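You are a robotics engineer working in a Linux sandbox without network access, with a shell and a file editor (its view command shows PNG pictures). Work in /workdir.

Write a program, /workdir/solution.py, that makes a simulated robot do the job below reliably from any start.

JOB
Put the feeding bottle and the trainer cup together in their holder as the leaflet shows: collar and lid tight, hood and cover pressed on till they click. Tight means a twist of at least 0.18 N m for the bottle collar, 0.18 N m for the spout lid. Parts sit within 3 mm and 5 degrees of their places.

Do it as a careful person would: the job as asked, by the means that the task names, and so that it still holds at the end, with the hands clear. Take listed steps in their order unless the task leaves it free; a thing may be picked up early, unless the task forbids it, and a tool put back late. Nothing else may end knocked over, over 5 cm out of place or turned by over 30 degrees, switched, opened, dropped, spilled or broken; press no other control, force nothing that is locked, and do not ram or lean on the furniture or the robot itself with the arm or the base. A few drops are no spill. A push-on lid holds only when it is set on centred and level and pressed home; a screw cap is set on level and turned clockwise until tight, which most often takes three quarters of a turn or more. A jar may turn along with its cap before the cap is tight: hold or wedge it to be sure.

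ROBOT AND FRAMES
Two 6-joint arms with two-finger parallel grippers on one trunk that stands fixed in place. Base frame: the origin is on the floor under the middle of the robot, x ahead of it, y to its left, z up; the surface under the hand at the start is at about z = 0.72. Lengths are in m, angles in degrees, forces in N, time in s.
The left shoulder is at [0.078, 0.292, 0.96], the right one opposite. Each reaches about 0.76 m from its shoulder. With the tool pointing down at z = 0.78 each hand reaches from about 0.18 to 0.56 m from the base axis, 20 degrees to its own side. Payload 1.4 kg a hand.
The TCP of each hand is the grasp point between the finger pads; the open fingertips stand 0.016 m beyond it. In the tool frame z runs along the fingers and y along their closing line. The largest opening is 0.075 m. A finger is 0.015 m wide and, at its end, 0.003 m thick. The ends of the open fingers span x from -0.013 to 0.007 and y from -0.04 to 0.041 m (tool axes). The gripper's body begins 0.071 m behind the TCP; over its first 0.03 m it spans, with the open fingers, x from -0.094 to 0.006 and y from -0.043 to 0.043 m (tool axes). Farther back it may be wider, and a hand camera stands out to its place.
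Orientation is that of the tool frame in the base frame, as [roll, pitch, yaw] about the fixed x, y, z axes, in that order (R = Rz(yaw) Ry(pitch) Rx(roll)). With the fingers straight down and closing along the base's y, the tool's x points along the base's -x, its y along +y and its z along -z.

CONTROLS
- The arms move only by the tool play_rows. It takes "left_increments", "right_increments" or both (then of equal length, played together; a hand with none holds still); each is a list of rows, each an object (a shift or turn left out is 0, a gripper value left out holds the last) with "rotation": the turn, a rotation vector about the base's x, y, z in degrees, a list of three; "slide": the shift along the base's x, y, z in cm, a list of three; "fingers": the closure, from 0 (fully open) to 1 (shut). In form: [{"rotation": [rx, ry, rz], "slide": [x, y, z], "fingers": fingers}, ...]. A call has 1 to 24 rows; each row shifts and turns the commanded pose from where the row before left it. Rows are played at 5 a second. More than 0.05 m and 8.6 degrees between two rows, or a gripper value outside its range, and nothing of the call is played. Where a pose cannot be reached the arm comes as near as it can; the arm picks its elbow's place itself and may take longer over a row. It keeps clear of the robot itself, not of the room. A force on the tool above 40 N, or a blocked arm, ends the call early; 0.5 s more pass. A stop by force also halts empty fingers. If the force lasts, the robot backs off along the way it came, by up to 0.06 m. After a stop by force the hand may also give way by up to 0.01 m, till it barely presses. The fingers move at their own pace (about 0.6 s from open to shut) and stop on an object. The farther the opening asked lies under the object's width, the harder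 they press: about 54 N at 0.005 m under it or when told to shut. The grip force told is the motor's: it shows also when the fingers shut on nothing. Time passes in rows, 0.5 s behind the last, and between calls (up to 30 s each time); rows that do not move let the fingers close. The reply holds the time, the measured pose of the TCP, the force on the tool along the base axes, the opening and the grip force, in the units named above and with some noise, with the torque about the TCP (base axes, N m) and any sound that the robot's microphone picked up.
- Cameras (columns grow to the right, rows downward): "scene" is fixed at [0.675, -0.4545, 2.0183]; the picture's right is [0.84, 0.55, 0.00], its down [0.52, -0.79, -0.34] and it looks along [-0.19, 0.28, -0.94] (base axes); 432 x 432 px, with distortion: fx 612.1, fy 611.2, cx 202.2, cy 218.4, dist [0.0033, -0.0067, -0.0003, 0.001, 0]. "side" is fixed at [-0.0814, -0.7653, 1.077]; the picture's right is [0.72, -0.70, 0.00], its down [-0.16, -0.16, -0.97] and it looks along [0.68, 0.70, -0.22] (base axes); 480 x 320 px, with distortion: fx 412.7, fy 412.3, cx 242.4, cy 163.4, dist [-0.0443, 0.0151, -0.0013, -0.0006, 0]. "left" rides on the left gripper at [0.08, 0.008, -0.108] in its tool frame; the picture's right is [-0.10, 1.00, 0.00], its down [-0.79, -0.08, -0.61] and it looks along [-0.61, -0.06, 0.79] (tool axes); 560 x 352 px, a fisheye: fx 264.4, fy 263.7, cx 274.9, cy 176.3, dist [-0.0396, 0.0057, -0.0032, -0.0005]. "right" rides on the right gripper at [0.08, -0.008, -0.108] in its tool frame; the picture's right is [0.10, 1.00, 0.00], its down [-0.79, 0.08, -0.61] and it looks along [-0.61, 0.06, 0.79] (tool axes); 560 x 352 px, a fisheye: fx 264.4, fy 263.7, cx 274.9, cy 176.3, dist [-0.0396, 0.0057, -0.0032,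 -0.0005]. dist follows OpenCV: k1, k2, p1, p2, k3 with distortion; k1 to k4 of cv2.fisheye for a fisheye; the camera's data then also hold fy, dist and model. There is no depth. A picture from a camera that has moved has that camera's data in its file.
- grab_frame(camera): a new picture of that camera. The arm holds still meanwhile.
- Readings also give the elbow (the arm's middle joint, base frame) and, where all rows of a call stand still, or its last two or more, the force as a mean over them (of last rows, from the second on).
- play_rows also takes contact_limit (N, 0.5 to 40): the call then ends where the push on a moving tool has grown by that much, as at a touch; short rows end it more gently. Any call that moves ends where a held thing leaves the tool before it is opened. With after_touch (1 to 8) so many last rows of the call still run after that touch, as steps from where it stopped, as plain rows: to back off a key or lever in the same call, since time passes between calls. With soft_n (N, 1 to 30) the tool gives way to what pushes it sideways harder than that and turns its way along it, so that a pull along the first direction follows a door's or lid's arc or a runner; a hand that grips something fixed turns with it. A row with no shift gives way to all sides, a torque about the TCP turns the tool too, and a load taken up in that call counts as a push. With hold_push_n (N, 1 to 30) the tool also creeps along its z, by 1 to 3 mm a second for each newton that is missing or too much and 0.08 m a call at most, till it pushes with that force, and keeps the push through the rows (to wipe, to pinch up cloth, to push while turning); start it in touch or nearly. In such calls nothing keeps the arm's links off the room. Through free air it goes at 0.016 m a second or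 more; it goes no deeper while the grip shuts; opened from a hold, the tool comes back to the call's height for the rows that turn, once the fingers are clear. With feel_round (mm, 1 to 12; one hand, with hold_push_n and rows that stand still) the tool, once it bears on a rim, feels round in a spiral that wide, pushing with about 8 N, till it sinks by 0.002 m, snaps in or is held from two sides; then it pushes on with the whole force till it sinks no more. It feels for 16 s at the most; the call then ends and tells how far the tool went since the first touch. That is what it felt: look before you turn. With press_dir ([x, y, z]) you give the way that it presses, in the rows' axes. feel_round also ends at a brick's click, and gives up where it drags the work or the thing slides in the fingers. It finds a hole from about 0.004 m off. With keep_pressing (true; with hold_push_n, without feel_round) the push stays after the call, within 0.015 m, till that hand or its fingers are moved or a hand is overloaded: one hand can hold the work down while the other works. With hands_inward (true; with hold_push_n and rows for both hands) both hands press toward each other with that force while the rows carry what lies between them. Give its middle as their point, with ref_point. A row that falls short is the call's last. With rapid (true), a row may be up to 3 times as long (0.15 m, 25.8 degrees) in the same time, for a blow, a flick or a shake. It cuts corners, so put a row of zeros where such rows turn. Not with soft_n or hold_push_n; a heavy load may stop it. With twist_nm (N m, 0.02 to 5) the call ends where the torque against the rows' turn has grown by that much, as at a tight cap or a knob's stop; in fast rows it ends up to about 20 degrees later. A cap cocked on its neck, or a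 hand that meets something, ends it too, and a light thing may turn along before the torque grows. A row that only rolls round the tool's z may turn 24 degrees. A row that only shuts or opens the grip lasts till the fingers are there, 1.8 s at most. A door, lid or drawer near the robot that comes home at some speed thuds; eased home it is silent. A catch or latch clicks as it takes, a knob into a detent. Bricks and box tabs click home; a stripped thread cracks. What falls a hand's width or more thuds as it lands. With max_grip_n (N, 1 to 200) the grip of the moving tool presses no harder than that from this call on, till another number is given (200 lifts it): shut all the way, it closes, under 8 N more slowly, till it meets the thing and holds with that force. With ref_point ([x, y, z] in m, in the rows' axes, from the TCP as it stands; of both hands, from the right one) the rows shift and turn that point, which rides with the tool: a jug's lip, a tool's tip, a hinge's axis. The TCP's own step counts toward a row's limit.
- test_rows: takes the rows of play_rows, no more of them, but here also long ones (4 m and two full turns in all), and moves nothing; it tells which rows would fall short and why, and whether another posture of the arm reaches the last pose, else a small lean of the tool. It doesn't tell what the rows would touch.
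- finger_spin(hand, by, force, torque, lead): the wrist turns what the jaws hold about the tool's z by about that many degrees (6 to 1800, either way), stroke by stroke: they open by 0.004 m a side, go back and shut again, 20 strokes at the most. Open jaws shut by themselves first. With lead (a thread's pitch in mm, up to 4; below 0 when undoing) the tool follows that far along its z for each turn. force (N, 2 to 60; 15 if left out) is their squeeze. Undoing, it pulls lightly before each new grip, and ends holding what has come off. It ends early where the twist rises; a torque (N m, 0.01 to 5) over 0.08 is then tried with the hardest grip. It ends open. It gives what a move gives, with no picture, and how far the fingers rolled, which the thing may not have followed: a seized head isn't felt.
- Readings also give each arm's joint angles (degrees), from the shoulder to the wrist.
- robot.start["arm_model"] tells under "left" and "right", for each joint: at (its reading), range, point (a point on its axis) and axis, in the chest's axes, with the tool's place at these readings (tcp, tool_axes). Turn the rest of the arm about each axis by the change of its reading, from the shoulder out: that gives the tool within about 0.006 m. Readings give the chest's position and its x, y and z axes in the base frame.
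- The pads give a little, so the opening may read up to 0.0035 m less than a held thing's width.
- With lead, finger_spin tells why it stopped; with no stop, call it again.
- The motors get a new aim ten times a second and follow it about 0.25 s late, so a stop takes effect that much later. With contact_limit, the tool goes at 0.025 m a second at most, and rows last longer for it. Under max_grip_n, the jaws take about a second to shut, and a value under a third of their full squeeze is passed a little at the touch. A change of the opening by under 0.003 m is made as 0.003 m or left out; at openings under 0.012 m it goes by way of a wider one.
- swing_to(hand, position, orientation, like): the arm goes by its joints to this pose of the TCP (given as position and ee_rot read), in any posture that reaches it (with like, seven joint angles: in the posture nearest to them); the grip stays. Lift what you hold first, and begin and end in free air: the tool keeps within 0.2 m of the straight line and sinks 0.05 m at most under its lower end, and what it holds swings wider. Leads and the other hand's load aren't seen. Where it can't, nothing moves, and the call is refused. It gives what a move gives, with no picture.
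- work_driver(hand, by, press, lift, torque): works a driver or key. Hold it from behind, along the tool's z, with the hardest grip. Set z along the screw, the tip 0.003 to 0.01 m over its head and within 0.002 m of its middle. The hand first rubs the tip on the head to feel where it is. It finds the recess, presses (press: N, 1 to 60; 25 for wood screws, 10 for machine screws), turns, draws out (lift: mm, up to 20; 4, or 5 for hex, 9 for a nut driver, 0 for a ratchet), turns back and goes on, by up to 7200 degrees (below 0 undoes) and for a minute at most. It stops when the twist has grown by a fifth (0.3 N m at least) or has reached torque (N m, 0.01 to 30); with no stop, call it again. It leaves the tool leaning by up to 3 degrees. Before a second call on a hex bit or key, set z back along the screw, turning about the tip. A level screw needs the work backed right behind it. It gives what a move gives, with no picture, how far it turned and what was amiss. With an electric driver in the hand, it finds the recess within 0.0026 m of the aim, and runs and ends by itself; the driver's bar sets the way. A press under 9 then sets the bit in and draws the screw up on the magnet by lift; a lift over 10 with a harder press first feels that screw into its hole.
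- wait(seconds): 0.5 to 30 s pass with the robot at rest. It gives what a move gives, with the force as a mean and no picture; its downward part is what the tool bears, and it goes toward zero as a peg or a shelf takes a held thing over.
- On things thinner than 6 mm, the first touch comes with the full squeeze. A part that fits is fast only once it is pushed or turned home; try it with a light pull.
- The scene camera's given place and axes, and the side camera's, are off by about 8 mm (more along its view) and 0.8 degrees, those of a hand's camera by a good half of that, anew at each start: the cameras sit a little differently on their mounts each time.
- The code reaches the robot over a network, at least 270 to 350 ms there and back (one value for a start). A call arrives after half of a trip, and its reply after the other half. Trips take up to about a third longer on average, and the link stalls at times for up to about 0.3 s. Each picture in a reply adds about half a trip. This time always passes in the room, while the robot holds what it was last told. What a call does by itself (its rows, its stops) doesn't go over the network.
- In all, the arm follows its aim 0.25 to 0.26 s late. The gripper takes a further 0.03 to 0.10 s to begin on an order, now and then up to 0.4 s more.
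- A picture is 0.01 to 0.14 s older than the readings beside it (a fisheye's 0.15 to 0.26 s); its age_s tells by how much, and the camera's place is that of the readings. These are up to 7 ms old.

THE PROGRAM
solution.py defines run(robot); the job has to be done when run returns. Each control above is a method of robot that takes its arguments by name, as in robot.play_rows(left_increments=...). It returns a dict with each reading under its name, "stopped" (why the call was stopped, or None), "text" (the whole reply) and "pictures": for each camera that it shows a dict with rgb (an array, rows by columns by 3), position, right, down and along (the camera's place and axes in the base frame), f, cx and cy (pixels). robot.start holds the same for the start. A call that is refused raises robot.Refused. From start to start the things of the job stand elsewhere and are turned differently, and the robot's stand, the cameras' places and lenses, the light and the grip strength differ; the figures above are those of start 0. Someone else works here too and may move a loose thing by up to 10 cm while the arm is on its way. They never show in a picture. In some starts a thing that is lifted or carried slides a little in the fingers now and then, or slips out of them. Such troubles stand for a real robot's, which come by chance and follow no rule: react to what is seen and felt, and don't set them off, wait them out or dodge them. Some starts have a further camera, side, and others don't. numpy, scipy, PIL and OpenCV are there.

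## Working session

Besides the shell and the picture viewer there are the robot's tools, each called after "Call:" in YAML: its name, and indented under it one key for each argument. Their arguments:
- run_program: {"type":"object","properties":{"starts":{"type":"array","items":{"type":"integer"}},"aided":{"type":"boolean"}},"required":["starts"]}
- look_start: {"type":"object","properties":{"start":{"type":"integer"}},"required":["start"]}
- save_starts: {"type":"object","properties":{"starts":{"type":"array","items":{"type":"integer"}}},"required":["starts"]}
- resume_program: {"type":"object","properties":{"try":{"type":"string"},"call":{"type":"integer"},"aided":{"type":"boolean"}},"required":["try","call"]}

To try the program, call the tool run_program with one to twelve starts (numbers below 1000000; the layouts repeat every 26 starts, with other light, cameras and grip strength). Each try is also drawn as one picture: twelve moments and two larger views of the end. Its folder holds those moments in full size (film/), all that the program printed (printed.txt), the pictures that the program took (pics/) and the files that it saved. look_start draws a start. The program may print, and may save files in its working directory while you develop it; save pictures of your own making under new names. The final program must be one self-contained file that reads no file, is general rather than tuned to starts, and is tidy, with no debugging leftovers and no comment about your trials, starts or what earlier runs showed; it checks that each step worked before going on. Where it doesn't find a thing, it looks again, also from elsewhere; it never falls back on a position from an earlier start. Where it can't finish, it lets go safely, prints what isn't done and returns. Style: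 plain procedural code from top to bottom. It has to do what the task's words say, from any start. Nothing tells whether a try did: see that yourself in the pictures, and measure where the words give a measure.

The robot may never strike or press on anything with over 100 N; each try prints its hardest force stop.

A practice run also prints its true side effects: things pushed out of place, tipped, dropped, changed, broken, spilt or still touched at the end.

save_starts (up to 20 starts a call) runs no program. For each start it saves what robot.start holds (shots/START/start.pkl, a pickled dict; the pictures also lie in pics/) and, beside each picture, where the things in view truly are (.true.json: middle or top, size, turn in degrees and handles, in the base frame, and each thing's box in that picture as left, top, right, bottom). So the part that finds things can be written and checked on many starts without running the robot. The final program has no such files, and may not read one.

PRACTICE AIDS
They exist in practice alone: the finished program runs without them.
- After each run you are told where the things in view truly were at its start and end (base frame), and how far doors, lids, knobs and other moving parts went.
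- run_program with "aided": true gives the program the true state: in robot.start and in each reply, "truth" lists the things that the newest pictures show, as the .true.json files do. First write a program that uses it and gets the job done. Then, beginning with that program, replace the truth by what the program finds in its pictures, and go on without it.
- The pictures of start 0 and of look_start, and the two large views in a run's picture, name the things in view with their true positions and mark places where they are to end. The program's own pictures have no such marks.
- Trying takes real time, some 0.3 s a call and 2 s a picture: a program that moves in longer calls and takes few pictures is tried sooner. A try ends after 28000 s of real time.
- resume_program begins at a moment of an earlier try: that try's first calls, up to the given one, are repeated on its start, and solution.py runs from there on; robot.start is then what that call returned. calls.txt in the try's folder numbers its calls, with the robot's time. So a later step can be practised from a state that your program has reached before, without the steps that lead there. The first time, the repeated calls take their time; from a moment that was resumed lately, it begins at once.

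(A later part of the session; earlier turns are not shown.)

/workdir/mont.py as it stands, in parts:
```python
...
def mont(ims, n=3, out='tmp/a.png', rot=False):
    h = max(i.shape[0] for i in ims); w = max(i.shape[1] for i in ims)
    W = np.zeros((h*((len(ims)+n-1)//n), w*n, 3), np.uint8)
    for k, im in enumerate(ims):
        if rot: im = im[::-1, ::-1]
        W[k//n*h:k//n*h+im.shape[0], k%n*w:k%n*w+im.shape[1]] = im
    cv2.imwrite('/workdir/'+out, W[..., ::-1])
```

Call:
run_program:
  starts: [1041,1043,1046,1048,1050,1052,1054,1056,1059,1061,1063,1065]

```text
start 1041: the program ran to its end; ended at 979 s after 604 calls; force stops 0; side effects: none; picture: runs/032_start1041/film.png
truly, at the start (base frame, m): feeding bottle middle [0.534, 0.168, 0.789], turned -90.0 degrees; vent tube middle [0.554, 0.05, 0.77], turned -90.0 degrees; bottle teat middle [0.432, 0.165, 0.746], turned -90.0 degrees; trainer cup middle [0.538, -0.115, 0.77], turned -90.0 degrees; handle ring middle [0.532, -0.277, 0.744], turned -9.0 degrees; bottle collar middle [0.432, 0.248, 0.737], turned -90.0 degrees; bottle hood middle [0.534, 0.252, 0.747], turned -90.0 degrees; spout lid middle [0.432, -0.128, 0.749], turned -90.0 degrees; spout cover middle [0.414, -0.215, 0.742], turned -90.0 degrees; screwdriver middle [0.58, -0.469, 0.731], turned 84.0 degrees; screwdriver middle [0.618, 0.451, 0.733], turned 42.0 degrees; loose right pink cabinet door middle [0.592, 0.727, 0.855], turned 132.0 degrees; cabinet top panel middle [0.234, -0.815, 0.74], turned -94.0 degrees
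truly, at the end (base frame, m): feeding bottle middle [0.458, 0.069, 0.794], turned 18.0 degrees; vent tube middle [0.458, 0.07, 0.825], turned 40.0 degrees; bottle teat middle [0.458, 0.069, 0.882], turned -7.0 degrees; trainer cup middle [0.455, -0.035, 0.775], turned 60.0 degrees; handle ring middle [0.455, -0.035, 0.777], turned -91.0 degrees; bottle collar middle [0.458, 0.069, 0.859], turned 155.0 degrees; bottle hood middle [0.458, 0.069, 0.888], turned -72.0 degrees; spout lid middle [0.455, -0.035, 0.826], turned -112.0 degrees; spout cover middle [0.455, -0.035, 0.841], turned -77.0 degrees; screwdriver middle [0.58, -0.469, 0.731], turned 84.0 degrees; screwdriver middle [0.618, 0.451, 0.733], turned 42.0 degrees; leaflet middle [0.713, -0.212, 0.853], turned -91.0 degrees; twin holder middle [0.455, 0.017, 0.736], turned -91.0 degrees; drying tray middle [0.483, 0.019, 0.752], turned -90.0 degrees
truly, parts that move: right teal door handle screw turns from 0 (shut) to 720 (open) degrees: 0 at the start, 0 to 0 on the way, 0 at the end; left teal door pivot pin slides from 0 (shut) to 8 (open) mm: -0 at the start, -0 to -0 on the way, -0 at the end; left teal door handle screw turns from 0 (shut) to 720 (open) degrees: -0 at the start, -0 to -0 on the way, -0 at the end; left pink door pivot pin slides from 0 (shut) to 8 (open) mm: -0 at the start, -0 to -0 on the way, -0 at the end; left orange cabinet door turns from 0 (shut) to 150 (open) degrees: 0 at the start, 0 to 0 on the way, 0 at the end; loose left panel upper front barb slides from 0 (shut) to 4 (open) mm: -0 at the start, -0 to -0 on the way, -0 at the end; loose right panel upper rear barb slides from 0 (shut) to 4 (open) mm: -0 at the start, -0 to -0 on the way, -0 at the end; left orange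 door handle screw turns from 0 (shut) to 720 (open) degrees: 0 at the start, 0 to 0 on the way, 0 at the end
The collar is tight at a twist of 0.35 N m.
The lid is tight at a twist of 0.31 N m.
The bottle and the cup are put together.

start 1043: the program ran to its end; ended at 1113 s after 650 calls; force stops 0; side effects: none; picture: runs/032_start1043/film.png
truly, at the start (base frame, m): feeding bottle middle [0.534, 0.118, 0.789], turned -90.0 degrees; vent tube middle [0.554, 0.0, 0.77], turned -90.0 degrees; bottle teat middle [0.432, 0.115, 0.746], turned -90.0 degrees; trainer cup middle [0.538, -0.165, 0.77], turned -90.0 degrees; handle ring middle [0.52, -0.316, 0.746], turned -132.0 degrees; bottle collar middle [0.432, 0.198, 0.737], turned -90.0 degrees; bottle hood middle [0.534, 0.202, 0.747], turned -90.0 degrees; spout lid middle [0.432, -0.178, 0.749], turned -90.0 degrees; spout cover middle [0.414, -0.265, 0.742], turned -90.0 degrees; twin holder middle [0.452, -0.03, 0.736], turned -90.0 degrees; drying tray middle [0.482, -0.03, 0.752], turned -90.0 degrees; screwdriver middle [0.618, 0.401, 0.733], turned 42.0 degrees
truly, at the end (base frame, m): feeding bottle middle [0.451, 0.023, 0.794], turned 13.0 degrees; vent tube middle [0.451, 0.023, 0.825], turned 32.0 degrees; bottle teat middle [0.45, 0.022, 0.882], turned -26.0 degrees; trainer cup middle [0.451, -0.08, 0.775], turned 126.0 degrees; handle ring middle [0.451, -0.08, 0.777], turned 91.0 degrees; bottle collar middle [0.451, 0.023, 0.859], turned 117.0 degrees; bottle hood middle [0.451, 0.023, 0.888], turned -57.0 degrees; spout lid middle [0.451, -0.08, 0.826], turned -53.0 degrees; spout cover middle [0.451, -0.08, 0.841], turned -87.0 degrees; screwdriver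 middle [0.58, -0.519, 0.731], turned 84.0 degrees; screwdriver middle [0.618, 0.401, 0.733], turned 42.0 degrees; leaflet middle [0.714, -0.242, 0.853], turned -90.0 degrees; twin holder middle [0.451, -0.029, 0.736], turned -90.0 degrees; drying tray middle [0.482, -0.03, 0.752], turned -90.0 degrees; loose right pink cabinet door middle [0.592, 0.677, 0.855], turned 132.0 degrees
truly, parts that move: right pink door handle screw turns from 0 (shut) to 720 (open) degrees: 0 at the start, 0 to 0 on the way, 0 at the end; right pink door pivot pin slides from 0 (shut) to 8 (open) mm: -0 at the start, -0 to -0 on the way, -0 at the end; left teal door pivot pin slides from 0 (shut) to 8 (open) mm: -0 at the start, -0 to -0 on the way, -0 at the end; left teal door handle screw turns from 0 (shut) to 720 (open) degrees: -0 at the start, -0 to -0 on the way, -0 at the end; left pink door pivot pin slides from 0 (shut) to 8 (open) mm: -0 at the start, -0 to -0 on the way, -0 at the end; left orange cabinet door turns from 0 (shut) to 150 (open) degrees: 0 at the start, 0 to 0 on the way, 0 at the end; loose left panel upper front barb slides from 0 (shut) to 4 (open) mm: -0 at the start, -0 to -0 on the way, -0 at the end; loose right panel upper rear barb slides from 0 (shut) to 4 (open) mm: -0 at the start, -0 to -0 on the way, -0 at the end
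Trouble: the collar is not where it was.
The collar is tight at a twist of 0.32 N m.
Trouble: the ring is not where it was.
The lid is tight at a twist of 0.35 N m.
The bottle and the cup are put together.

start 1046: the program ran to its end; ended at 1069 s after 659 calls; force stops 0; side effects: fb cup is still touched; picture: runs/032_start1046/film.png
truly, at the start (base frame, m): feeding bottle middle [0.584, 0.168, 0.789], turned -90.0 degrees; vent tube middle [0.604, 0.05, 0.77], turned -90.0 degrees; bottle teat middle [0.482, 0.165, 0.746], turned -90.0 degrees; trainer cup middle [0.588, -0.115, 0.77], turned -90.0 degrees; handle ring middle [0.572, -0.208, 0.759], turned 0.0 degrees; bottle collar middle [0.482, 0.248, 0.737], turned -90.0 degrees; bottle hood middle [0.584, 0.252, 0.747], turned -90.0 degrees; spout lid middle [0.482, -0.128, 0.749], turned -90.0 degrees; spout cover middle [0.464, -0.215, 0.742], turned -90.0 degrees; right pink door handle screw middle [0.491, 0.683, 0.884], turned to 0.0 degrees (shut 0.0, open 720.0); screwdriver middle [0.63, -0.469, 0.731], turned 84.0 degrees; cabinet top panel middle [0.284, -0.815, 0.74], turned -94.0 degrees
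truly, at the end (base frame, m): feeding bottle middle [0.496, 0.085, 0.794], turned -128.0 degrees; vent tube middle [0.496, 0.085, 0.825], turned -119.0 degrees; bottle teat middle [0.496, 0.084, 0.882], turned 149.0 degrees; trainer cup middle [0.517, -0.136, 0.771], turned -125.0 degrees; handle ring middle [0.574, -0.206, 0.759], turned 0.0 degrees; bottle collar middle [0.496, 0.085, 0.859], turned 14.0 degrees; bottle hood middle [0.496, 0.085, 0.888], turned -71.0 degrees; spout lid middle [0.461, -0.132, 0.749], turned -98.0 degrees; spout cover middle [0.466, -0.213, 0.742], turned -90.0 degrees; drying tray middle [0.534, 0.022, 0.752], turned -90.0 degrees; twin holder middle [0.484, 0.033, 0.736], turned -103.0 degrees; leaflet middle [0.761, -0.199, 0.853], turned -89.0 degrees; screwdriver middle [0.63, -0.469, 0.731], turned 84.0 degrees; right pink door handle screw middle [0.491, 0.683, 0.884], turned to 0.0 degrees (shut 0.0, open 720.0)
truly, parts that move: right pink door handle screw turns from 0 (shut) to 720 (open) degrees: 0 at the start, 0 to 0 on the way, 0 at the end; left teal door pivot pin slides from 0 (shut) to 8 (open) mm: -0 at the start, -0 to -0 on the way, -0 at the end; left teal door handle screw turns from 0 (shut) to 720 (open) degrees: -0 at the start, -0 to -0 on the way, -0 at the end; left pink door pivot pin slides from 0 (shut) to 8 (open) mm: -0 at the start, -0 to -0 on the way, -0 at the end; left orange cabinet door turns from 0 (shut) to 150 (open) degrees: 0 at the start, 0 to 0 on the way, 0 at the end; loose left panel upper front barb slides from 0 (shut) to 4 (open) mm: -0 at the start, -0 to -0 on the way, -0 at the end; loose right panel upper rear barb slides from 0 (shut) to 4 (open) mm: -0 at the start,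 -0 to -0 on the way, -0 at the end; left orange door handle screw turns from 0 (shut) to 720 (open) degrees: 0 at the start, 0 to 0 on the way, 0 at the end
Trouble: the teat does not go on.
The collar is tight at a twist of 0.42 N m.
Trouble: the cup is not seen in the fingers.
Trouble: the right hand does not get to its place.
Trouble: the right hand does not get to its place.
Trouble: the right hand does not get to its place.
Trouble: the right hand does not get to its place.
Trouble: the right hand does not get to its place.
Trouble: the right hand does not get to its place.
Trouble: the right hand does not get to its place.
Trouble: the right hand does not get to its place.
Trouble: the right hand does not get to its place.
Giving up: the right hand does not get to its place.
Not done: cup, ring, lid, cover.

start 1048: the program ran to its end; ended at 1057 s after 615 calls; force stops 0; side effects: none; picture: runs/032_start1048/film.png
truly, at the start (base frame, m): feeding bottle middle [0.534, 0.218, 0.789], turned -90.0 degrees; vent tube middle [0.554, 0.1, 0.77], turned -90.0 degrees; bottle teat middle [0.432, 0.215, 0.746], turned -90.0 degrees; trainer cup middle [0.538, -0.065, 0.77], turned -90.0 degrees; handle ring middle [0.522, -0.158, 0.759], turned 0.0 degrees; bottle collar middle [0.432, 0.298, 0.737], turned -90.0 degrees; bottle hood middle [0.534, 0.302, 0.747], turned -90.0 degrees; spout lid middle [0.432, -0.078, 0.749], turned -90.0 degrees; spout cover middle [0.414, -0.165, 0.742], turned -90.0 degrees; twin holder middle [0.452, 0.07, 0.736], turned -90.0 degrees; screwdriver middle [0.58, -0.419, 0.731], turned 84.0 degrees; drying tray middle [0.482, 0.07, 0.752], turned -90.0 degrees; cabinet top panel middle [0.234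, -0.765, 0.74], turned -94.0 degrees
truly, at the end (base frame, m): feeding bottle middle [0.455, 0.121, 0.794], turned -3.0 degrees; vent tube middle [0.455, 0.12, 0.825], turned 35.0 degrees; bottle teat middle [0.455, 0.12, 0.882], turned -25.0 degrees; trainer cup middle [0.453, 0.017, 0.775], turned 157.0 degrees; handle ring middle [0.453, 0.017, 0.777], turned -93.0 degrees; bottle collar middle [0.455, 0.121, 0.859], turned 151.0 degrees; bottle hood middle [0.455, 0.121, 0.888], turned -176.0 degrees; spout lid middle [0.453, 0.017, 0.826], turned 10.0 degrees; spout cover middle [0.453, 0.017, 0.841], turned -78.0 degrees; screwdriver middle [0.58, -0.419, 0.731], turned 84.0 degrees; screwdriver middle [0.618, 0.501, 0.733], turned 42.0 degrees; leaflet middle [0.715, -0.161, 0.853], turned -89.0 degrees; twin holder middle [0.454, 0.068, 0.736], turned -91.0 degrees; drying tray middle [0.482, 0.07, 0.752], turned -90.0 degrees; loose right pink cabinet door middle [0.592, 0.777, 0.855], turned 132.0 degrees
truly, parts that move: right pink door handle screw turns from 0 (shut) to 720 (open) degrees: 0 at the start, 0 to 0 on the way, 0 at the end; right pink door pivot pin slides from 0 (shut) to 8 (open) mm: -0 at the start, -0 to -0 on the way, -0 at the end; left teal door pivot pin slides from 0 (shut) to 8 (open) mm: -0 at the start, -0 to -0 on the way, -0 at the end; left teal door handle screw turns from 0 (shut) to 720 (open) degrees: -0 at the start, -0 to -0 on the way, -0 at the end; left pink door pivot pin slides from 0 (shut) to 8 (open) mm: -0 at the start, -0 to -0 on the way, -0 at the end; left orange cabinet door turns from 0 (shut) to 150 (open) degrees: 0 at the start, 0 to 0 on the way, 0 at the end; loose left panel upper front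 barb slides from 0 (shut) to 4 (open) mm: -0 at the start, -0 to -0 on the way, -0 at the end; loose right panel upper rear barb slides from 0 (shut) to 4 (open) mm: -0 at the start, -0 to -0 on the way, -0 at the end
The collar is tight at a twist of 0.36 N m.
The lid is tight at a twist of 0.34 N m.
The bottle and the cup are put together.

start 1050: the program ran to its end; ended at 984 s after 583 calls; force stops 0; side effects: none; picture: runs/032_start1050/film.png
truly, at the start (base frame, m): feeding bottle middle [0.534, 0.118, 0.789], turned -90.0 degrees; vent tube middle [0.554, 0.0, 0.77], turned -90.0 degrees; bottle teat middle [0.432, 0.115, 0.746], turned -90.0 degrees; trainer cup middle [0.538, -0.165, 0.77], turned -90.0 degrees; handle ring middle [0.522, -0.258, 0.759], turned 0.0 degrees; bottle collar middle [0.432, 0.198, 0.737], turned -90.0 degrees; bottle hood middle [0.534, 0.202, 0.747], turned -90.0 degrees; spout lid middle [0.432, -0.178, 0.749], turned -90.0 degrees; spout cover middle [0.414, -0.265, 0.742], turned -90.0 degrees; twin holder middle [0.452, -0.03, 0.736], turned -90.0 degrees; drying tray middle [0.482, -0.03, 0.752], turned -90.0 degrees; screwdriver middle [0.618, 0.401, 0.733], turned 42.0 degrees
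truly, at the end (base frame, m): feeding bottle middle [0.452, 0.023, 0.794], turned 141.0 degrees; vent tube middle [0.452, 0.022, 0.825], turned 162.0 degrees; bottle teat middle [0.452, 0.022, 0.882], turned 103.0 degrees; trainer cup middle [0.453, -0.081, 0.775], turned 167.0 degrees; handle ring middle [0.453, -0.081, 0.777], turned -90.0 degrees; bottle collar middle [0.452, 0.023, 0.859], turned -174.0 degrees; bottle hood middle [0.452, 0.023, 0.888], turned -43.0 degrees; spout lid middle [0.453, -0.081, 0.826], turned -37.0 degrees; spout cover middle [0.453, -0.081, 0.841], turned -81.0 degrees; screwdriver middle [0.58, -0.519, 0.731], turned 84.0 degrees; screwdriver middle [0.618, 0.401, 0.733], turned 42.0 degrees; leaflet middle [0.715, -0.246, 0.853], turned -91.0 degrees; drying tray middle [0.482, -0.03, 0.752], turned -90.0 degrees; twin holder middle [0.453, -0.029, 0.736], turned -90.0 degrees; loose right pink cabinet door middle [0.592, 0.677, 0.855], turned 132.0 degrees
truly, parts that move: right pink door pivot pin slides from 0 (shut) to 8 (open) mm: -0 at the start, -0 to -0 on the way, -0 at the end; left teal door handle screw turns from 0 (shut) to 720 (open) degrees: -0 at the start, -0 to -0 on the way, -0 at the end; left teal door pivot pin slides from 0 (shut) to 8 (open) mm: -0 at the start, -0 to -0 on the way, -0 at the end; left pink door pivot pin slides from 0 (shut) to 8 (open) mm: -0 at the start, -0 to -0 on the way, -0 at the end; left orange cabinet door turns from 0 (shut) to 150 (open) degrees: 0 at the start, 0 to 0 on the way, 0 at the end; loose left panel upper front barb slides from 0 (shut) to 4 (open) mm: -0 at the start, -0 to -0 on the way, -0 at the end; loose right panel upper rear barb slides from 0 (shut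) to 4 (open) mm: -0 at the start, -0 to -0 on the way, -0 at the end; right orange cabinet door turns from 0 (shut) to 150 (open) degrees: 0 at the start, 0 to 0 on the way, 0 at the end
Trouble: the collar is not where it was.
The collar is tight at a twist of 0.27 N m.
The lid is tight at a twist of 0.28 N m.
The bottle and the cup are put together.

start 1052: the program ran to its end; ended at 1186 s after 724 calls; force stops 0; side effects: none; picture: runs/032_start1052/film.png
truly, at the start (base frame, m): feeding bottle middle [0.584, 0.168, 0.789], turned -90.0 degrees; vent tube middle [0.604, 0.05, 0.77], turned -90.0 degrees; bottle teat middle [0.482, 0.165, 0.746], turned -90.0 degrees; trainer cup middle [0.588, -0.115, 0.77], turned -90.0 degrees; handle ring middle [0.572, -0.208, 0.759], turned 0.0 degrees; bottle collar middle [0.482, 0.248, 0.737], turned -90.0 degrees; bottle hood middle [0.584, 0.252, 0.747], turned -90.0 degrees; spout lid middle [0.482, -0.128, 0.749], turned -90.0 degrees; spout cover middle [0.464, -0.215, 0.742], turned -90.0 degrees; right pink door pivot pin middle [0.458, 0.699, 0.866], slid to -0.0 (shut 0.0, open 0.008); loose right pink cabinet door middle [0.642, 0.727, 0.855], turned 132.0 degrees; screwdriver middle [0.63, -0.469, 0.731], turned 84.0 degrees; screwdriver middle [0.668, 0.451, 0.733], turned 42.0 degrees; cabinet top panel middle [0.284, -0.815, 0.74], turned -94.0 degrees
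truly, at the end (base frame, m): feeding bottle middle [0.499, 0.068, 0.794], turned 16.0 degrees; vent tube middle [0.499, 0.068, 0.825], turned 44.0 degrees; bottle teat middle [0.499, 0.068, 0.882], turned -22.0 degrees; trainer cup middle [0.497, -0.037, 0.775], turned 156.0 degrees; handle ring middle [0.497, -0.037, 0.777], turned -90.0 degrees; bottle collar middle [0.499, 0.068, 0.859], turned 125.0 degrees; bottle hood middle [0.499, 0.068, 0.888], turned -72.0 degrees; spout lid middle [0.497, -0.037, 0.826], turned -8.0 degrees; spout cover middle [0.497, -0.037, 0.841], turned -16.0 degrees; screwdriver middle [0.63, -0.469, 0.731], turned 84.0 degrees; screwdriver middle [0.668, 0.451, 0.733], turned 42.0 degrees; twin holder middle [0.498, 0.015, 0.736], turned -92.0 degrees
truly, parts that move: right pink door pivot pin slides from 0 (shut) to 8 (open) mm: -0 at the start, -0 to -0 on the way, -0 at the end; left teal door pivot pin slides from 0 (shut) to 8 (open) mm: -0 at the start, -0 to -0 on the way, -0 at the end; left teal door handle screw turns from 0 (shut) to 720 (open) degrees: -0 at the start, -0 to -0 on the way, -0 at the end; left pink door pivot pin slides from 0 (shut) to 8 (open) mm: -0 at the start, -0 to -0 on the way, -0 at the end; left orange cabinet door turns from 0 (shut) to 150 (open) degrees: 0 at the start, 0 to 0 on the way, 0 at the end; loose left panel upper front barb slides from 0 (shut) to 4 (open) mm: -0 at the start, -0 to -0 on the way, -0 at the end; loose right panel upper rear barb slides from 0 (shut) to 4 (open) mm: -0 at the start, -0 to -0 on the way, -0 at the end; right orange cabinet door turns from 0 (shut) to 150 (open) degrees: 0 at the start, 0 to 0 on the way, 0 at the end
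Trouble: the collar has been moved.
The collar is tight at a twist of 0.29 N m.
The lid is tight at a twist of 0.32 N m.
The bottle and the cup are put together.

start 1054: the program ran to its end; ended at 1133 s after 636 calls; force stops 0; side effects: none; picture: runs/032_start1054/film.png
truly, at the start (base frame, m): feeding bottle middle [0.534, 0.218, 0.789], turned -90.0 degrees; vent tube middle [0.554, 0.1, 0.77], turned -90.0 degrees; bottle teat middle [0.432, 0.215, 0.746], turned -90.0 degrees; trainer cup middle [0.538, -0.065, 0.77], turned -90.0 degrees; handle ring middle [0.523, -0.219, 0.746], turned 43.0 degrees; bottle collar middle [0.432, 0.298, 0.737], turned -90.0 degrees; bottle hood middle [0.534, 0.302, 0.747], turned -90.0 degrees; spout lid middle [0.432, -0.078, 0.749], turned -90.0 degrees; spout cover middle [0.414, -0.165, 0.742], turned -90.0 degrees; twin holder middle [0.452, 0.07, 0.736], turned -90.0 degrees; drying tray middle [0.482, 0.07, 0.752], turned -90.0 degrees; screwdriver middle [0.58, -0.419, 0.731], turned 84.0 degrees; cabinet top panel middle [0.234, -0.765, 0.74], turned -94.0 degrees; screwdriver middle [0.618, 0.501, 0.733], turned 42.0 degrees; microfibre cloth middle [0.765, 0.22, 0.726], its own corners [[0.659, 0.259, 0.723], [0.681, 0.122, 0.732], [0.786, 0.289, 0.728], [0.846, 0.319, 0.724]], 62% lying open
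truly, at the end (base frame, m): feeding bottle middle [0.452, 0.121, 0.794], turned -5.0 degrees; bottle teat middle [0.452, 0.121, 0.882], turned -17.0 degrees; trainer cup middle [0.453, 0.018, 0.775], turned 80.0 degrees; handle ring middle [0.453, 0.018, 0.777], turned -90.0 degrees; bottle collar middle [0.452, 0.121, 0.859], turned 101.0 degrees; bottle hood middle [0.452, 0.121, 0.888], turned -62.0 degrees; spout lid middle [0.453, 0.018, 0.826], turned -91.0 degrees; spout cover middle [0.453, 0.018, 0.841], turned -1.0 degrees; screwdriver middle [0.58, -0.419, 0.731], turned 84.0 degrees; screwdriver middle [0.618, 0.501, 0.733], turned 42.0 degrees; leaflet middle [0.716, -0.161, 0.853], turned -93.0 degrees; twin holder middle [0.453, 0.069, 0.736], turned -90.0 degrees; drying tray middle [0.482, 0.07, 0.752], turned -90.0 degrees; loose right pink cabinet door middle [0.592, 0.777, 0.855], turned 132.0 degrees
truly, parts that move: left pink door pivot pin slides from 0 (shut) to 8 (open) mm: -0 at the start, -0 to -0 on the way, -0 at the end; right teal door handle screw turns from 0 (shut) to 720 (open) degrees: 0 at the start, 0 to 0 on the way, 0 at the end; left teal door pivot pin slides from 0 (shut) to 8 (open) mm: -0 at the start, -0 to -0 on the way, -0 at the end; left teal door handle screw turns from 0 (shut) to 720 (open) degrees: -0 at the start, -0 to -0 on the way, -0 at the end; left orange cabinet door turns from 0 (shut) to 150 (open) degrees: 0 at the start, 0 to 0 on the way, 0 at the end; loose left panel upper front barb slides from 0 (shut) to 4 (open) mm: -0 at the start, -0 to -0 on the way, -0 at the end; loose right panel upper rear barb slides from 0 (shut) to 4 (open) mm: -0 at the start, -0 to -0 on the way, -0 at the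 end; right orange cabinet door turns from 0 (shut) to 150 (open) degrees: 0 at the start, 0 to 0 on the way, 0 at the end
The collar is tight at a twist of 0.28 N m.
Trouble: the ring is not where it was.
The lid is tight at a twist of 0.28 N m.
Trouble: the cover has been moved.
The bottle and the cup are put together.

start 1056: the program ran to its end; ended at 1152 s after 651 calls; force stops 0; side effects: none; picture: runs/032_start1056/film.png
truly, at the start (base frame, m): feeding bottle middle [0.534, 0.168, 0.789], turned -90.0 degrees; vent tube middle [0.554, 0.05, 0.77], turned -90.0 degrees; bottle teat middle [0.432, 0.165, 0.746], turned -90.0 degrees; trainer cup middle [0.538, -0.115, 0.77], turned -90.0 degrees; handle ring middle [0.521, -0.272, 0.746], turned 126.0 degrees; bottle collar middle [0.432, 0.248, 0.737], turned -90.0 degrees; bottle hood middle [0.534, 0.252, 0.747], turned -90.0 degrees; spout lid middle [0.432, -0.128, 0.749], turned -90.0 degrees; spout cover middle [0.414, -0.215, 0.742], turned -90.0 degrees; twin holder middle [0.452, 0.02, 0.736], turned -90.0 degrees; screwdriver middle [0.58, -0.468, 0.731], turned 84.0 degrees; drying tray middle [0.482, 0.02, 0.752], turned -90.0 degrees; cabinet top panel middle [0.234, -0.815, 0.74], turned -94.0 degrees; screwdriver middle [0.618, 0.451, 0.733], turned 42.0 degrees
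truly, at the end (base frame, m): feeding bottle middle [0.454, 0.073, 0.794], turned 12.0 degrees; vent tube middle [0.453, 0.073, 0.825], turned 34.0 degrees; bottle teat middle [0.454, 0.072, 0.882], turned -32.0 degrees; trainer cup middle [0.455, -0.032, 0.775], turned 91.0 degrees; handle ring middle [0.454, -0.032, 0.777], turned 90.0 degrees; bottle collar middle [0.454, 0.073, 0.859], turned 135.0 degrees; bottle hood middle [0.454, 0.073, 0.888], turned -69.0 degrees; spout lid middle [0.455, -0.032, 0.826], turned -77.0 degrees; spout cover middle [0.455, -0.032, 0.841], turned -64.0 degrees; screwdriver middle [0.58, -0.468, 0.731], turned 84.0 degrees; screwdriver middle [0.618, 0.451, 0.733], turned 42.0 degrees; leaflet middle [0.715, -0.21, 0.853], turned -90.0 degrees; drying tray middle [0.482, 0.02, 0.752], turned -90.0 degrees; twin holder middle [0.454, 0.02, 0.736], turned -90.0 degrees; loose right pink cabinet door middle [0.592, 0.727, 0.855], turned 132.0 degrees
truly, parts that move: left teal door handle screw turns from 0 (shut) to 720 (open) degrees: -0 at the start, -0 to -0 on the way, -0 at the end; left teal door pivot pin slides from 0 (shut) to 8 (open) mm: -0 at the start, -0 to -0 on the way, -0 at the end; left pink door pivot pin slides from 0 (shut) to 8 (open) mm: -0 at the start, -0 to -0 on the way, -0 at the end; left orange cabinet door turns from 0 (shut) to 150 (open) degrees: 0 at the start, 0 to 0 on the way, 0 at the end; loose left panel upper front barb slides from 0 (shut) to 4 (open) mm: -0 at the start, -0 to -0 on the way, -0 at the end; right orange cabinet door turns from 0 (shut) to 150 (open) degrees: 0 at the start, 0 to 0 on the way, 0 at the end; left orange door handle screw turns from 0 (shut) to 720 (open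) degrees: 0 at the start, 0 to 0 on the way, 0 at the end; loose right panel upper rear barb slides from 0 (shut) to 4 (open) mm: -0 at the start, -0 to -0 on the way, -0 at the end
Trouble: the collar has been moved.
The collar is tight at a twist of 0.36 N m.
Trouble: the ring is not where it was.
The lid is tight at a twist of 0.38 N m.
The bottle and the cup are put together.

start 1059: the program ran to its end; ended at 1001 s after 599 calls; force stops 0; side effects: none; picture: runs/032_start1059/film.png
truly, at the start (base frame, m): feeding bottle middle [0.534, 0.268, 0.789], turned -90.0 degrees; vent tube middle [0.554, 0.15, 0.77], turned -90.0 degrees; bottle teat middle [0.432, 0.265, 0.746], turned -90.0 degrees; trainer cup middle [0.538, -0.015, 0.77], turned -90.0 degrees; handle ring middle [0.522, -0.108, 0.759], turned 0.0 degrees; bottle collar middle [0.432, 0.348, 0.737], turned -90.0 degrees; bottle hood middle [0.534, 0.352, 0.747], turned -90.0 degrees; spout lid middle [0.432, -0.028, 0.749], turned -90.0 degrees; spout cover middle [0.414, -0.115, 0.742], turned -90.0 degrees; screwdriver middle [0.58, -0.369, 0.731], turned 84.0 degrees; twin holder middle [0.452, 0.12, 0.736], turned -90.0 degrees; drying tray middle [0.482, 0.12, 0.752], turned -90.0 degrees; cabinet top panel middle [0.234, -0.715, 0.74], turned -94.0 degrees; screwdriver middle [0.618, 0.551, 0.733], turned 42.0 degrees
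truly, at the end (base frame, m): feeding bottle middle [0.453, 0.171, 0.794], turned 15.0 degrees; vent tube middle [0.453, 0.172, 0.825], turned 53.0 degrees; bottle teat middle [0.453, 0.172, 0.882], turned -10.0 degrees; trainer cup middle [0.453, 0.066, 0.775], turned 157.0 degrees; handle ring middle [0.453, 0.066, 0.777], turned -90.0 degrees; bottle collar middle [0.453, 0.171, 0.859], turned 65.0 degrees; bottle hood middle [0.453, 0.171, 0.888], turned -160.0 degrees; spout lid middle [0.453, 0.066, 0.826], turned -60.0 degrees; spout cover middle [0.453, 0.066, 0.841], turned -91.0 degrees; screwdriver middle [0.58, -0.369, 0.731], turned 84.0 degrees; screwdriver middle [0.618, 0.551, 0.733], turned 42.0 degrees; leaflet middle [0.715, -0.11, 0.853], turned -90.0 degrees; twin holder middle [0.453, 0.118, 0.736], turned -91.0 degrees; drying tray middle [0.482, 0.12, 0.752], turned -90.0 degrees; loose right pink cabinet door middle [0.592, 0.827, 0.855], turned 132.0 degrees
truly, parts that move: left teal door pivot pin slides from 0 (shut) to 8 (open) mm: -0 at the start, -0 to -0 on the way, -0 at the end; left teal door handle screw turns from 0 (shut) to 720 (open) degrees: -0 at the start, -0 to -0 on the way, -0 at the end; left pink door pivot pin slides from 0 (shut) to 8 (open) mm: -0 at the start, -0 to -0 on the way, -0 at the end; left orange cabinet door turns from 0 (shut) to 150 (open) degrees: 0 at the start, 0 to 0 on the way, 0 at the end; right orange cabinet door turns from 0 (shut) to 150 (open) degrees: 0 at the start, 0 to 0 on the way, 0 at the end; left orange door handle screw turns from 0 (shut) to 720 (open) degrees: 0 at the start, 0 to 0 on the way, 0 at the end; right orange door handle screw turns from 0 (shut) to 720 (open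) degrees: 0 at the start, 0 to 0 on the way, 0 at the end
The collar is tight at a twist of 0.34 N m.
Trouble: the cup has been moved.
The lid is tight at a twist of 0.30 N m.
The bottle and the cup are put together.

start 1061: the program ran to its end; ended at 1063 s after 656 calls; force stops 0; side effects: none; picture: runs/032_start1061/film.png
truly, at the start (base frame, m): feeding bottle middle [0.534, 0.118, 0.789], turned -90.0 degrees; vent tube middle [0.554, 0.0, 0.77], turned -90.0 degrees; bottle teat middle [0.432, 0.115, 0.746], turned -90.0 degrees; trainer cup middle [0.538, -0.165, 0.77], turned -90.0 degrees; handle ring middle [0.522, -0.258, 0.759], turned 0.0 degrees; bottle collar middle [0.432, 0.198, 0.737], turned -90.0 degrees; bottle hood middle [0.534, 0.202, 0.747], turned -90.0 degrees; spout lid middle [0.432, -0.178, 0.749], turned -90.0 degrees; spout cover middle [0.414, -0.265, 0.742], turned -90.0 degrees; twin holder middle [0.452, -0.03, 0.736], turned -90.0 degrees; drying tray middle [0.482, -0.03, 0.752], turned -90.0 degrees
truly, at the end (base frame, m): feeding bottle middle [0.457, 0.022, 0.794], turned 18.0 degrees; vent tube middle [0.457, 0.022, 0.825], turned 8.0 degrees; bottle teat middle [0.457, 0.022, 0.882], turned -24.0 degrees; trainer cup middle [0.455, -0.082, 0.775], turned 151.0 degrees; handle ring middle [0.456, -0.083, 0.777], turned -91.0 degrees; bottle collar middle [0.457, 0.022, 0.859], turned 156.0 degrees; bottle hood middle [0.457, 0.022, 0.888], turned -72.0 degrees; spout lid middle [0.455, -0.082, 0.826], turned -33.0 degrees; spout cover middle [0.455, -0.082, 0.841], turned -90.0 degrees; screwdriver middle [0.58, -0.519, 0.731], turned 84.0 degrees; screwdriver middle [0.618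, 0.401, 0.733], turned 42.0 degrees; leaflet middle [0.715, -0.26, 0.853], turned -90.0 degrees; twin holder middle [0.456, -0.031, 0.736], turned -91.0 degrees; drying tray middle [0.483, -0.03, 0.752], turned -90.0 degrees
truly, parts that move: right pink door pivot pin slides from 0 (shut) to 8 (open) mm: -0 at the start, -0 to -0 on the way, -0 at the end; right pink door handle screw turns from 0 (shut) to 720 (open) degrees: 0 at the start, 0 to 0 on the way, 0 at the end; right teal door pivot pin slides from 0 (shut) to 8 (open) mm: -0 at the start, -0 to -0 on the way, -0 at the end; left teal door pivot pin slides from 0 (shut) to 8 (open) mm: -0 at the start, -0 to -0 on the way, -0 at the end; left teal door handle screw turns from 0 (shut) to 720 (open) degrees: -0 at the start, -0 to -0 on the way, -0 at the end; left pink door pivot pin slides from 0 (shut) to 8 (open) mm: -0 at the start, -0 to -0 on the way, -0 at the end; left orange cabinet door turns from 0 (shut) to 150 (open) degrees: 0 at the start, 0 to 0 on the way, 0 at the end; loose left panel upper front barb slides from 0 (shut) to 4 (open) mm: -0 at the start, -0 to -0 on the way, -0 at the end
The collar is tight at a twist of 0.41 N m.
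The lid is tight at a twist of 0.46 N m.
The bottle and the cup are put together.

start 1063: the program ran to its end; ended at 1235 s after 778 calls; force stops 0; side effects: none; picture: runs/032_start1063/film.png
truly, at the start (base frame, m): feeding bottle middle [0.534, 0.168, 0.789], turned -90.0 degrees; vent tube middle [0.554, 0.05, 0.77], turned -90.0 degrees; bottle teat middle [0.432, 0.165, 0.746], turned -90.0 degrees; trainer cup middle [0.538, -0.115, 0.77], turned -90.0 degrees; handle ring middle [0.522, -0.208, 0.759], turned 0.0 degrees; bottle collar middle [0.432, 0.248, 0.737], turned -90.0 degrees; bottle hood middle [0.534, 0.252, 0.747], turned -90.0 degrees; spout lid middle [0.432, -0.128, 0.749], turned -90.0 degrees; spout cover middle [0.414, -0.215, 0.742], turned -90.0 degrees; twin holder middle [0.452, 0.02, 0.736], turned -90.0 degrees; right pink door pivot pin middle [0.408, 0.699, 0.866], slid to -0.0 (shut 0.0, open 0.008); drying tray middle [0.482, 0.02, 0.752], turned -90.0 degrees; leaflet middle [0.715, -0.21, 0.853], turned -90.0 degrees; screwdriver middle [0.58, -0.469, 0.731], turned 84.0 degrees; screwdriver middle [0.618, 0.451, 0.733], turned 42.0 degrees; loose right pink cabinet door middle [0.592, 0.727, 0.855], turned 132.0 degrees
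truly, at the end (base frame, m): feeding bottle middle [0.453, 0.07, 0.794], turned 20.0 degrees; vent tube middle [0.453, 0.07, 0.825], turned 46.0 degrees; bottle teat middle [0.453, 0.071, 0.882], turned -48.0 degrees; trainer cup middle [0.451, -0.035, 0.775], turned 165.0 degrees; handle ring middle [0.451, -0.035, 0.777], turned -91.0 degrees; bottle collar middle [0.453, 0.07, 0.859], turned 155.0 degrees; bottle hood middle [0.453, 0.07, 0.888], turned -73.0 degrees; spout lid middle [0.451, -0.035, 0.826], turned 18.0 degrees; spout cover middle [0.451, -0.035, 0.841], turned -65.0 degrees; screwdriver middle [0.58, -0.469, 0.731], turned 84.0 degrees; screwdriver middle [0.618, 0.451, 0.733], turned 42.0 degrees; leaflet middle [0.715, -0.21, 0.853], turned -90.0 degrees; twin holder middle [0.452, 0.017, 0.736], turned -91.0 degrees; drying tray middle [0.482, 0.019, 0.752], turned -90.0 degrees; loose right pink cabinet door middle [0.592, 0.727, 0.855], turned 132.0 degrees
truly, parts that move: right pink door pivot pin slides from 0 (shut) to 8 (open) mm: -0 at the start, -0 to -0 on the way, -0 at the end; left teal door handle screw turns from 0 (shut) to 720 (open) degrees: -0 at the start, -0 to -0 on the way, -0 at the end; left teal door pivot pin slides from 0 (shut) to 8 (open) mm: -0 at the start, -0 to -0 on the way, -0 at the end; left pink door pivot pin slides from 0 (shut) to 8 (open) mm: -0 at the start, -0 to -0 on the way, -0 at the end; left orange cabinet door turns from 0 (shut) to 150 (open) degrees: 0 at the start, 0 to 0 on the way, 0 at the end; loose left panel upper front barb slides from 0 (shut) to 4 (open) mm: -0 at the start, -0 to -0 on the way, -0 at the end; left orange door handle screw turns from 0 (shut) to 720 (open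) degrees: 0 at the start, 0 to 0 on the way, 0 at the end; loose right panel upper rear barb slides from 0 (shut) to 4 (open) mm: -0 at the start, -0 to -0 on the way, -0 at the end
Trouble: the teat does not go on.
The collar is tight at a twist of 0.33 N m.
The lid is tight at a twist of 0.40 N m.
The bottle and the cup are put together.

start 1065: the program ran to its end; ended at 1037 s after 622 calls; force stops 0; side effects: none; picture: runs/032_start1065/film.png
truly, at the start (base frame, m): feeding bottle middle [0.534, 0.168, 0.789], turned -90.0 degrees; vent tube middle [0.554, 0.05, 0.77], turned -90.0 degrees; bottle teat middle [0.432, 0.165, 0.746], turned -90.0 degrees; trainer cup middle [0.538, -0.115, 0.77], turned -90.0 degrees; handle ring middle [0.522, -0.208, 0.759], turned 0.0 degrees; bottle collar middle [0.432, 0.248, 0.737], turned -90.0 degrees; bottle hood middle [0.534, 0.252, 0.747], turned -90.0 degrees; spout lid middle [0.432, -0.128, 0.749], turned -90.0 degrees; spout cover middle [0.414, -0.215, 0.742], turned -90.0 degrees; twin holder middle [0.452, 0.02, 0.736], turned -90.0 degrees; drying tray middle [0.482, 0.02, 0.752], turned -90.0 degrees; leaflet middle [0.715, -0.21, 0.853], turned -90.0 degrees; screwdriver middle [0.58, -0.469, 0.731], turned 84.0 degrees; screwdriver middle [0.618, 0.451, 0.733], turned 42.0 degrees
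truly, at the end (base frame, m): feeding bottle middle [0.453, 0.071, 0.794], turned 3.0 degrees; vent tube middle [0.453, 0.071, 0.825], turned 41.0 degrees; bottle teat middle [0.453, 0.071, 0.882], turned -17.0 degrees; trainer cup middle [0.453, -0.032, 0.775], turned 150.0 degrees; handle ring middle [0.453, -0.032, 0.777], turned -91.0 degrees; bottle collar middle [0.453, 0.071, 0.859], turned 159.0 degrees; bottle hood middle [0.453, 0.071, 0.888], turned -73.0 degrees; spout lid middle [0.453, -0.032, 0.826], turned -15.0 degrees; spout cover middle [0.453, -0.032, 0.841], turned -62.0 degrees; screwdriver middle [0.58, -0.469, 0.731], turned 84.0 degrees; screwdriver middle [0.618, 0.451, 0.733], turned 42.0 degrees; leaflet middle [0.715, -0.21, 0.853], turned -90.0 degrees; twin holder middle [0.453, 0.019, 0.736], turned -90.0 degrees; drying tray middle [0.482, 0.02, 0.752], turned -90.0 degrees; loose right pink cabinet door middle [0.592, 0.727, 0.855], turned 132.0 degrees
truly, parts that move: left teal door handle screw turns from 0 (shut) to 720 (open) degrees: -0 at the start, -0 to -0 on the way, -0 at the end; left teal door pivot pin slides from 0 (shut) to 8 (open) mm: -0 at the start, -0 to -0 on the way, -0 at the end; left pink door pivot pin slides from 0 (shut) to 8 (open) mm: -0 at the start, -0 to -0 on the way, -0 at the end; left orange cabinet door turns from 0 (shut) to 150 (open) degrees: 0 at the start, 0 to 0 on the way, 0 at the end; loose left panel upper front barb slides from 0 (shut) to 4 (open) mm: -0 at the start, -0 to -0 on the way, -0 at the end; loose right panel upper rear barb slides from 0 (shut) to 4 (open) mm: -0 at the start, -0 to -0 on the way, -0 at the end; right orange cabinet door turns from 0 (shut) to 150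 (open) degrees: 0 at the start, 0 to 0 on the way, 0 at the end; left orange door handle screw turns from 0 (shut) to 720 (open) degrees: 0 at the start, 0 to 0 on the way, 0 at the end
The collar is tight at a twist of 0.35 N m.
The lid is tight at a twist of 0.43 N m.
The bottle and the cup are put together.
```

View /workdir/runs/032_start1046/film.png

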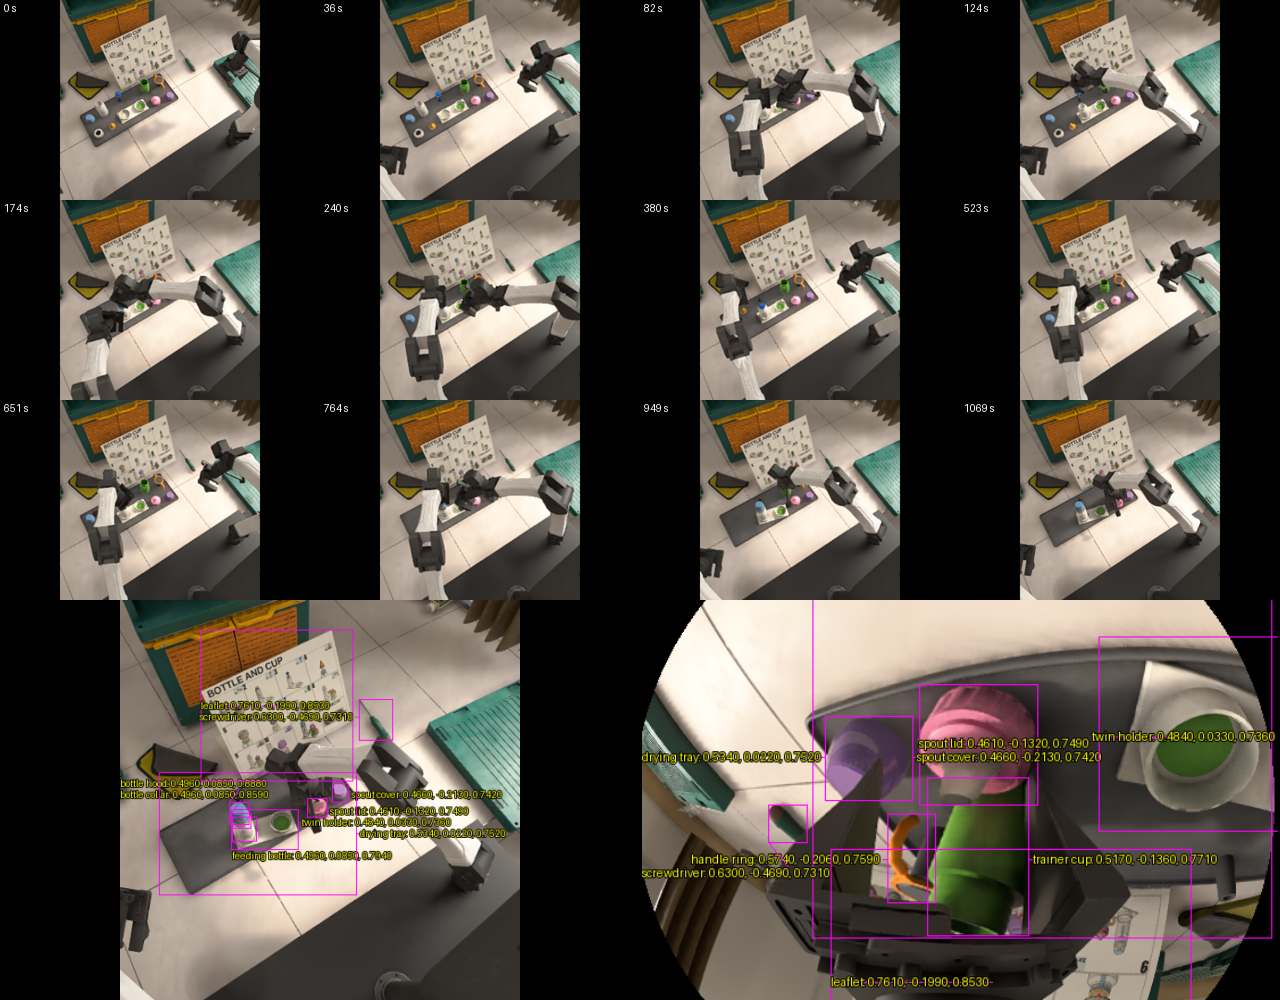

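```bash
cd /workdir; ls runs/032_start1046 runs/032_start1046/pics | head -20; ls runs/032_start1046/pics | wc -l; wc runs/032_start1046/calls.txt; sed -n 480,500p runs/032_start1046/calls.txt | cut -c1-250
```

```text
runs/032_start1046:
calls.txt
film
film.png
pics
printed.txt
solution.py

runs/032_start1046/pics:
000_left.json
000_left.png
000_right.json
000_right.png
000_scene.json
000_scene.png
000_side.json
000_side.png
002_left.json
002_left.png
005_right.json
324
  659  2636 14534 runs/032_start1046/calls.txt
480 784.9 s play_rows
481 786.3 s play_rows
482 788.0 s play_rows
483 789.6 s play_rows
484 791.8 s play_rows
485 792.2 s grab_frame
486 792.7 s grab_frame
487 796.2 s play_rows
488 800.0 s play_rows
489 801.0 s play_rows
490 804.3 s play_rows
491 805.4 s play_rows
492 806.9 s play_rows
493 807.2 s grab_frame
494 810.6 s play_rows
495 811.0 s grab_frame
496 812.8 s play_rows
497 813.2 s grab_frame
498 816.6 s play_rows
499 817.0 s grab_frame
500 819.4 s play_rows
```

```bash
cd /workdir && grep -n grab runs/032_start1046/calls.txt | awk -F: '{print $2}' | awk '$1>=486{printf "%s(%s) ", $1,$2}'; echo; ls runs/032_start1046/pics/*.png | awk -F/ '{print $NF}' | awk -F_ '$1>=486' | tr '\n' ' '; cat runs/032_start1046/pics/493_right.json | cut -c1-600; cat mont.py
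```

```text
486(792.7) 493(807.2) 495(811.0) 497(813.2) 499(817.0) 501(819.8) 510(836.6) 511(837.2) 512(846.4) 513(846.9) 
488_left.png 495_left.png 498_left.png 501_left.png 503_left.png 505_left.png 509_left.png 510_right.png 513_left.png 514_right.png 519_left.png 520_right.png 523_left.png 524_right.png 526_left.png 527_right.png 537_left.png 538_right.png 546_right.png 548_right.png 550_right.png 552_right.png 554_right.png 563_right.png 564_left.png 565_right.png 566_left.png import sys, pickle, numpy as np, cv2
def mont(ims, n=3, out='tmp/a.png', rot=False):
    h = max(i.shape[0] for i in ims); w = max(i.shape[1] for i in ims)
    W = np.zeros((h*((len(ims)+n-1)//n), w*n, 3), np.uint8)
    for k, im in enumerate(ims):
        if rot: im = im[::-1, ::-1]
        W[k//n*h:k//n*h+im.shape[0], k%n*w:k%n*w+im.shape[1]] = im
    cv2.imwrite('/workdir/'+out, W[..., ::-1])cat: runs/032_start1046/pics/493_right.json: No such file or directory
```

```bash
cd /workdir && cat > pics.py <<'EOF'
# pics.py run cols n1 n2 ... : montage of saved pictures
import sys, glob, cv2, numpy as np
from mont import mont
ims=[]
for n in sys.argv[3:]:
    f=glob.glob(f'/workdir/runs/{sys.argv[1]}/pics/{int(n):03d}_*.png')[0]
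    im=np.ascontiguousarray(cv2.imread(f)[::-1,::-1,::-1]); cv2.putText(im,f.split('/')[-1][:-4],(5,18),0,.6,(255,255,255),2); ims.append(im)
mont(ims,int(sys.argv[2]))
EOF
python3 pics.py 032_start1046 3 546 548 550 552 554 563 564 565 566; sed -n 486,659p runs/032_start1046/calls.txt | awk '{printf "%s:%s%s ", $1,$2,($4=="grab_frame"?"G":"")}'
```

```text
486:792.7G 487:796.2 488:800.0 489:801.0 490:804.3 491:805.4 492:806.9 493:807.2G 494:810.6 495:811.0G 496:812.8 497:813.2G 498:816.6 499:817.0G 500:819.4 501:819.8G 502:823.4 503:826.3 504:827.4 505:828.5 506:829.6 507:830.7 508:831.8 509:836.3 510:836.6G 511:837.2G 512:846.4G 513:846.9G 514:854.9 515:859.7 516:860.9 517:862.0 518:863.1 519:866.8 520:867.9 521:869.4 522:870.6 523:871.7 524:872.8 525:875.0 526:877.4 527:879.6 528:881.9 529:883.6 530:885.1 531:886.2 532:887.3 533:888.6 534:889.7 535:890.8 536:891.9 537:893.0 538:894.1 539:896.4 540:898.8 541:901.1 542:903.2 543:905.0 544:906.5 545:907.6 546:908.7 547:910.0 548:911.0 549:912.1 550:913.2 551:914.3 552:915.4 553:917.5 554:919.5 555:921.6 556:923.8 557:925.4 558:927.0 559:928.1 560:929.2 561:930.2 562:931.4 563:932.5 564:933.5 565:934.6 566:935.8 567:937.9 568:940.1 569:942.1 570:944.0 571:945.9 572:947.5 573:948.6 574:949.7 575:950.8 576:951.8 577:952.9 578:954.0 579:955.1 580:956.1 581:958.2 582:959.9 583:961.6 584:963.3 585:965.0 586:966.5 587:967.6 588:968.8 589:969.9 590:971.0 591:972.1 592:973.1 593:974.2 594:975.3 595:977.2 596:978.9 597:980.6 598:982.3 599:984.0 600:985.4 601:986.5 602:987.6 603:988.6 604:989.7 605:990.8 606:991.9 607:993.0 608:994.1 609:995.7 610:997.5 611:999.2 612:1000.9 613:1002.5 614:1004.1 615:1005.2 616:1006.3 617:1007.4 618:1008.5 619:1009.5 620:1010.7 621:1011.8 622:1013.0 623:1014.6 624:1016.3 625:1018.1 626:1020.0 627:1021.7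 628:1023.3 629:1024.3 630:1025.4 631:1026.5 632:1027.6 633:1028.7 634:1029.7 635:1031.5 636:1033.1 637:1034.8 638:1036.5 639:1038.2 640:1039.7 641:1040.8 642:1042.1 643:1043.2 644:1044.4 645:1045.4 646:1046.6 647:1047.6 648:1048.7 649:1050.4 650:1052.1 651:1053.8 652:1055.5 653:1057.2 654:1058.7 655:1061.2 656:1063.0 657:1064.7 658:1066.4 659:1068.9 
```

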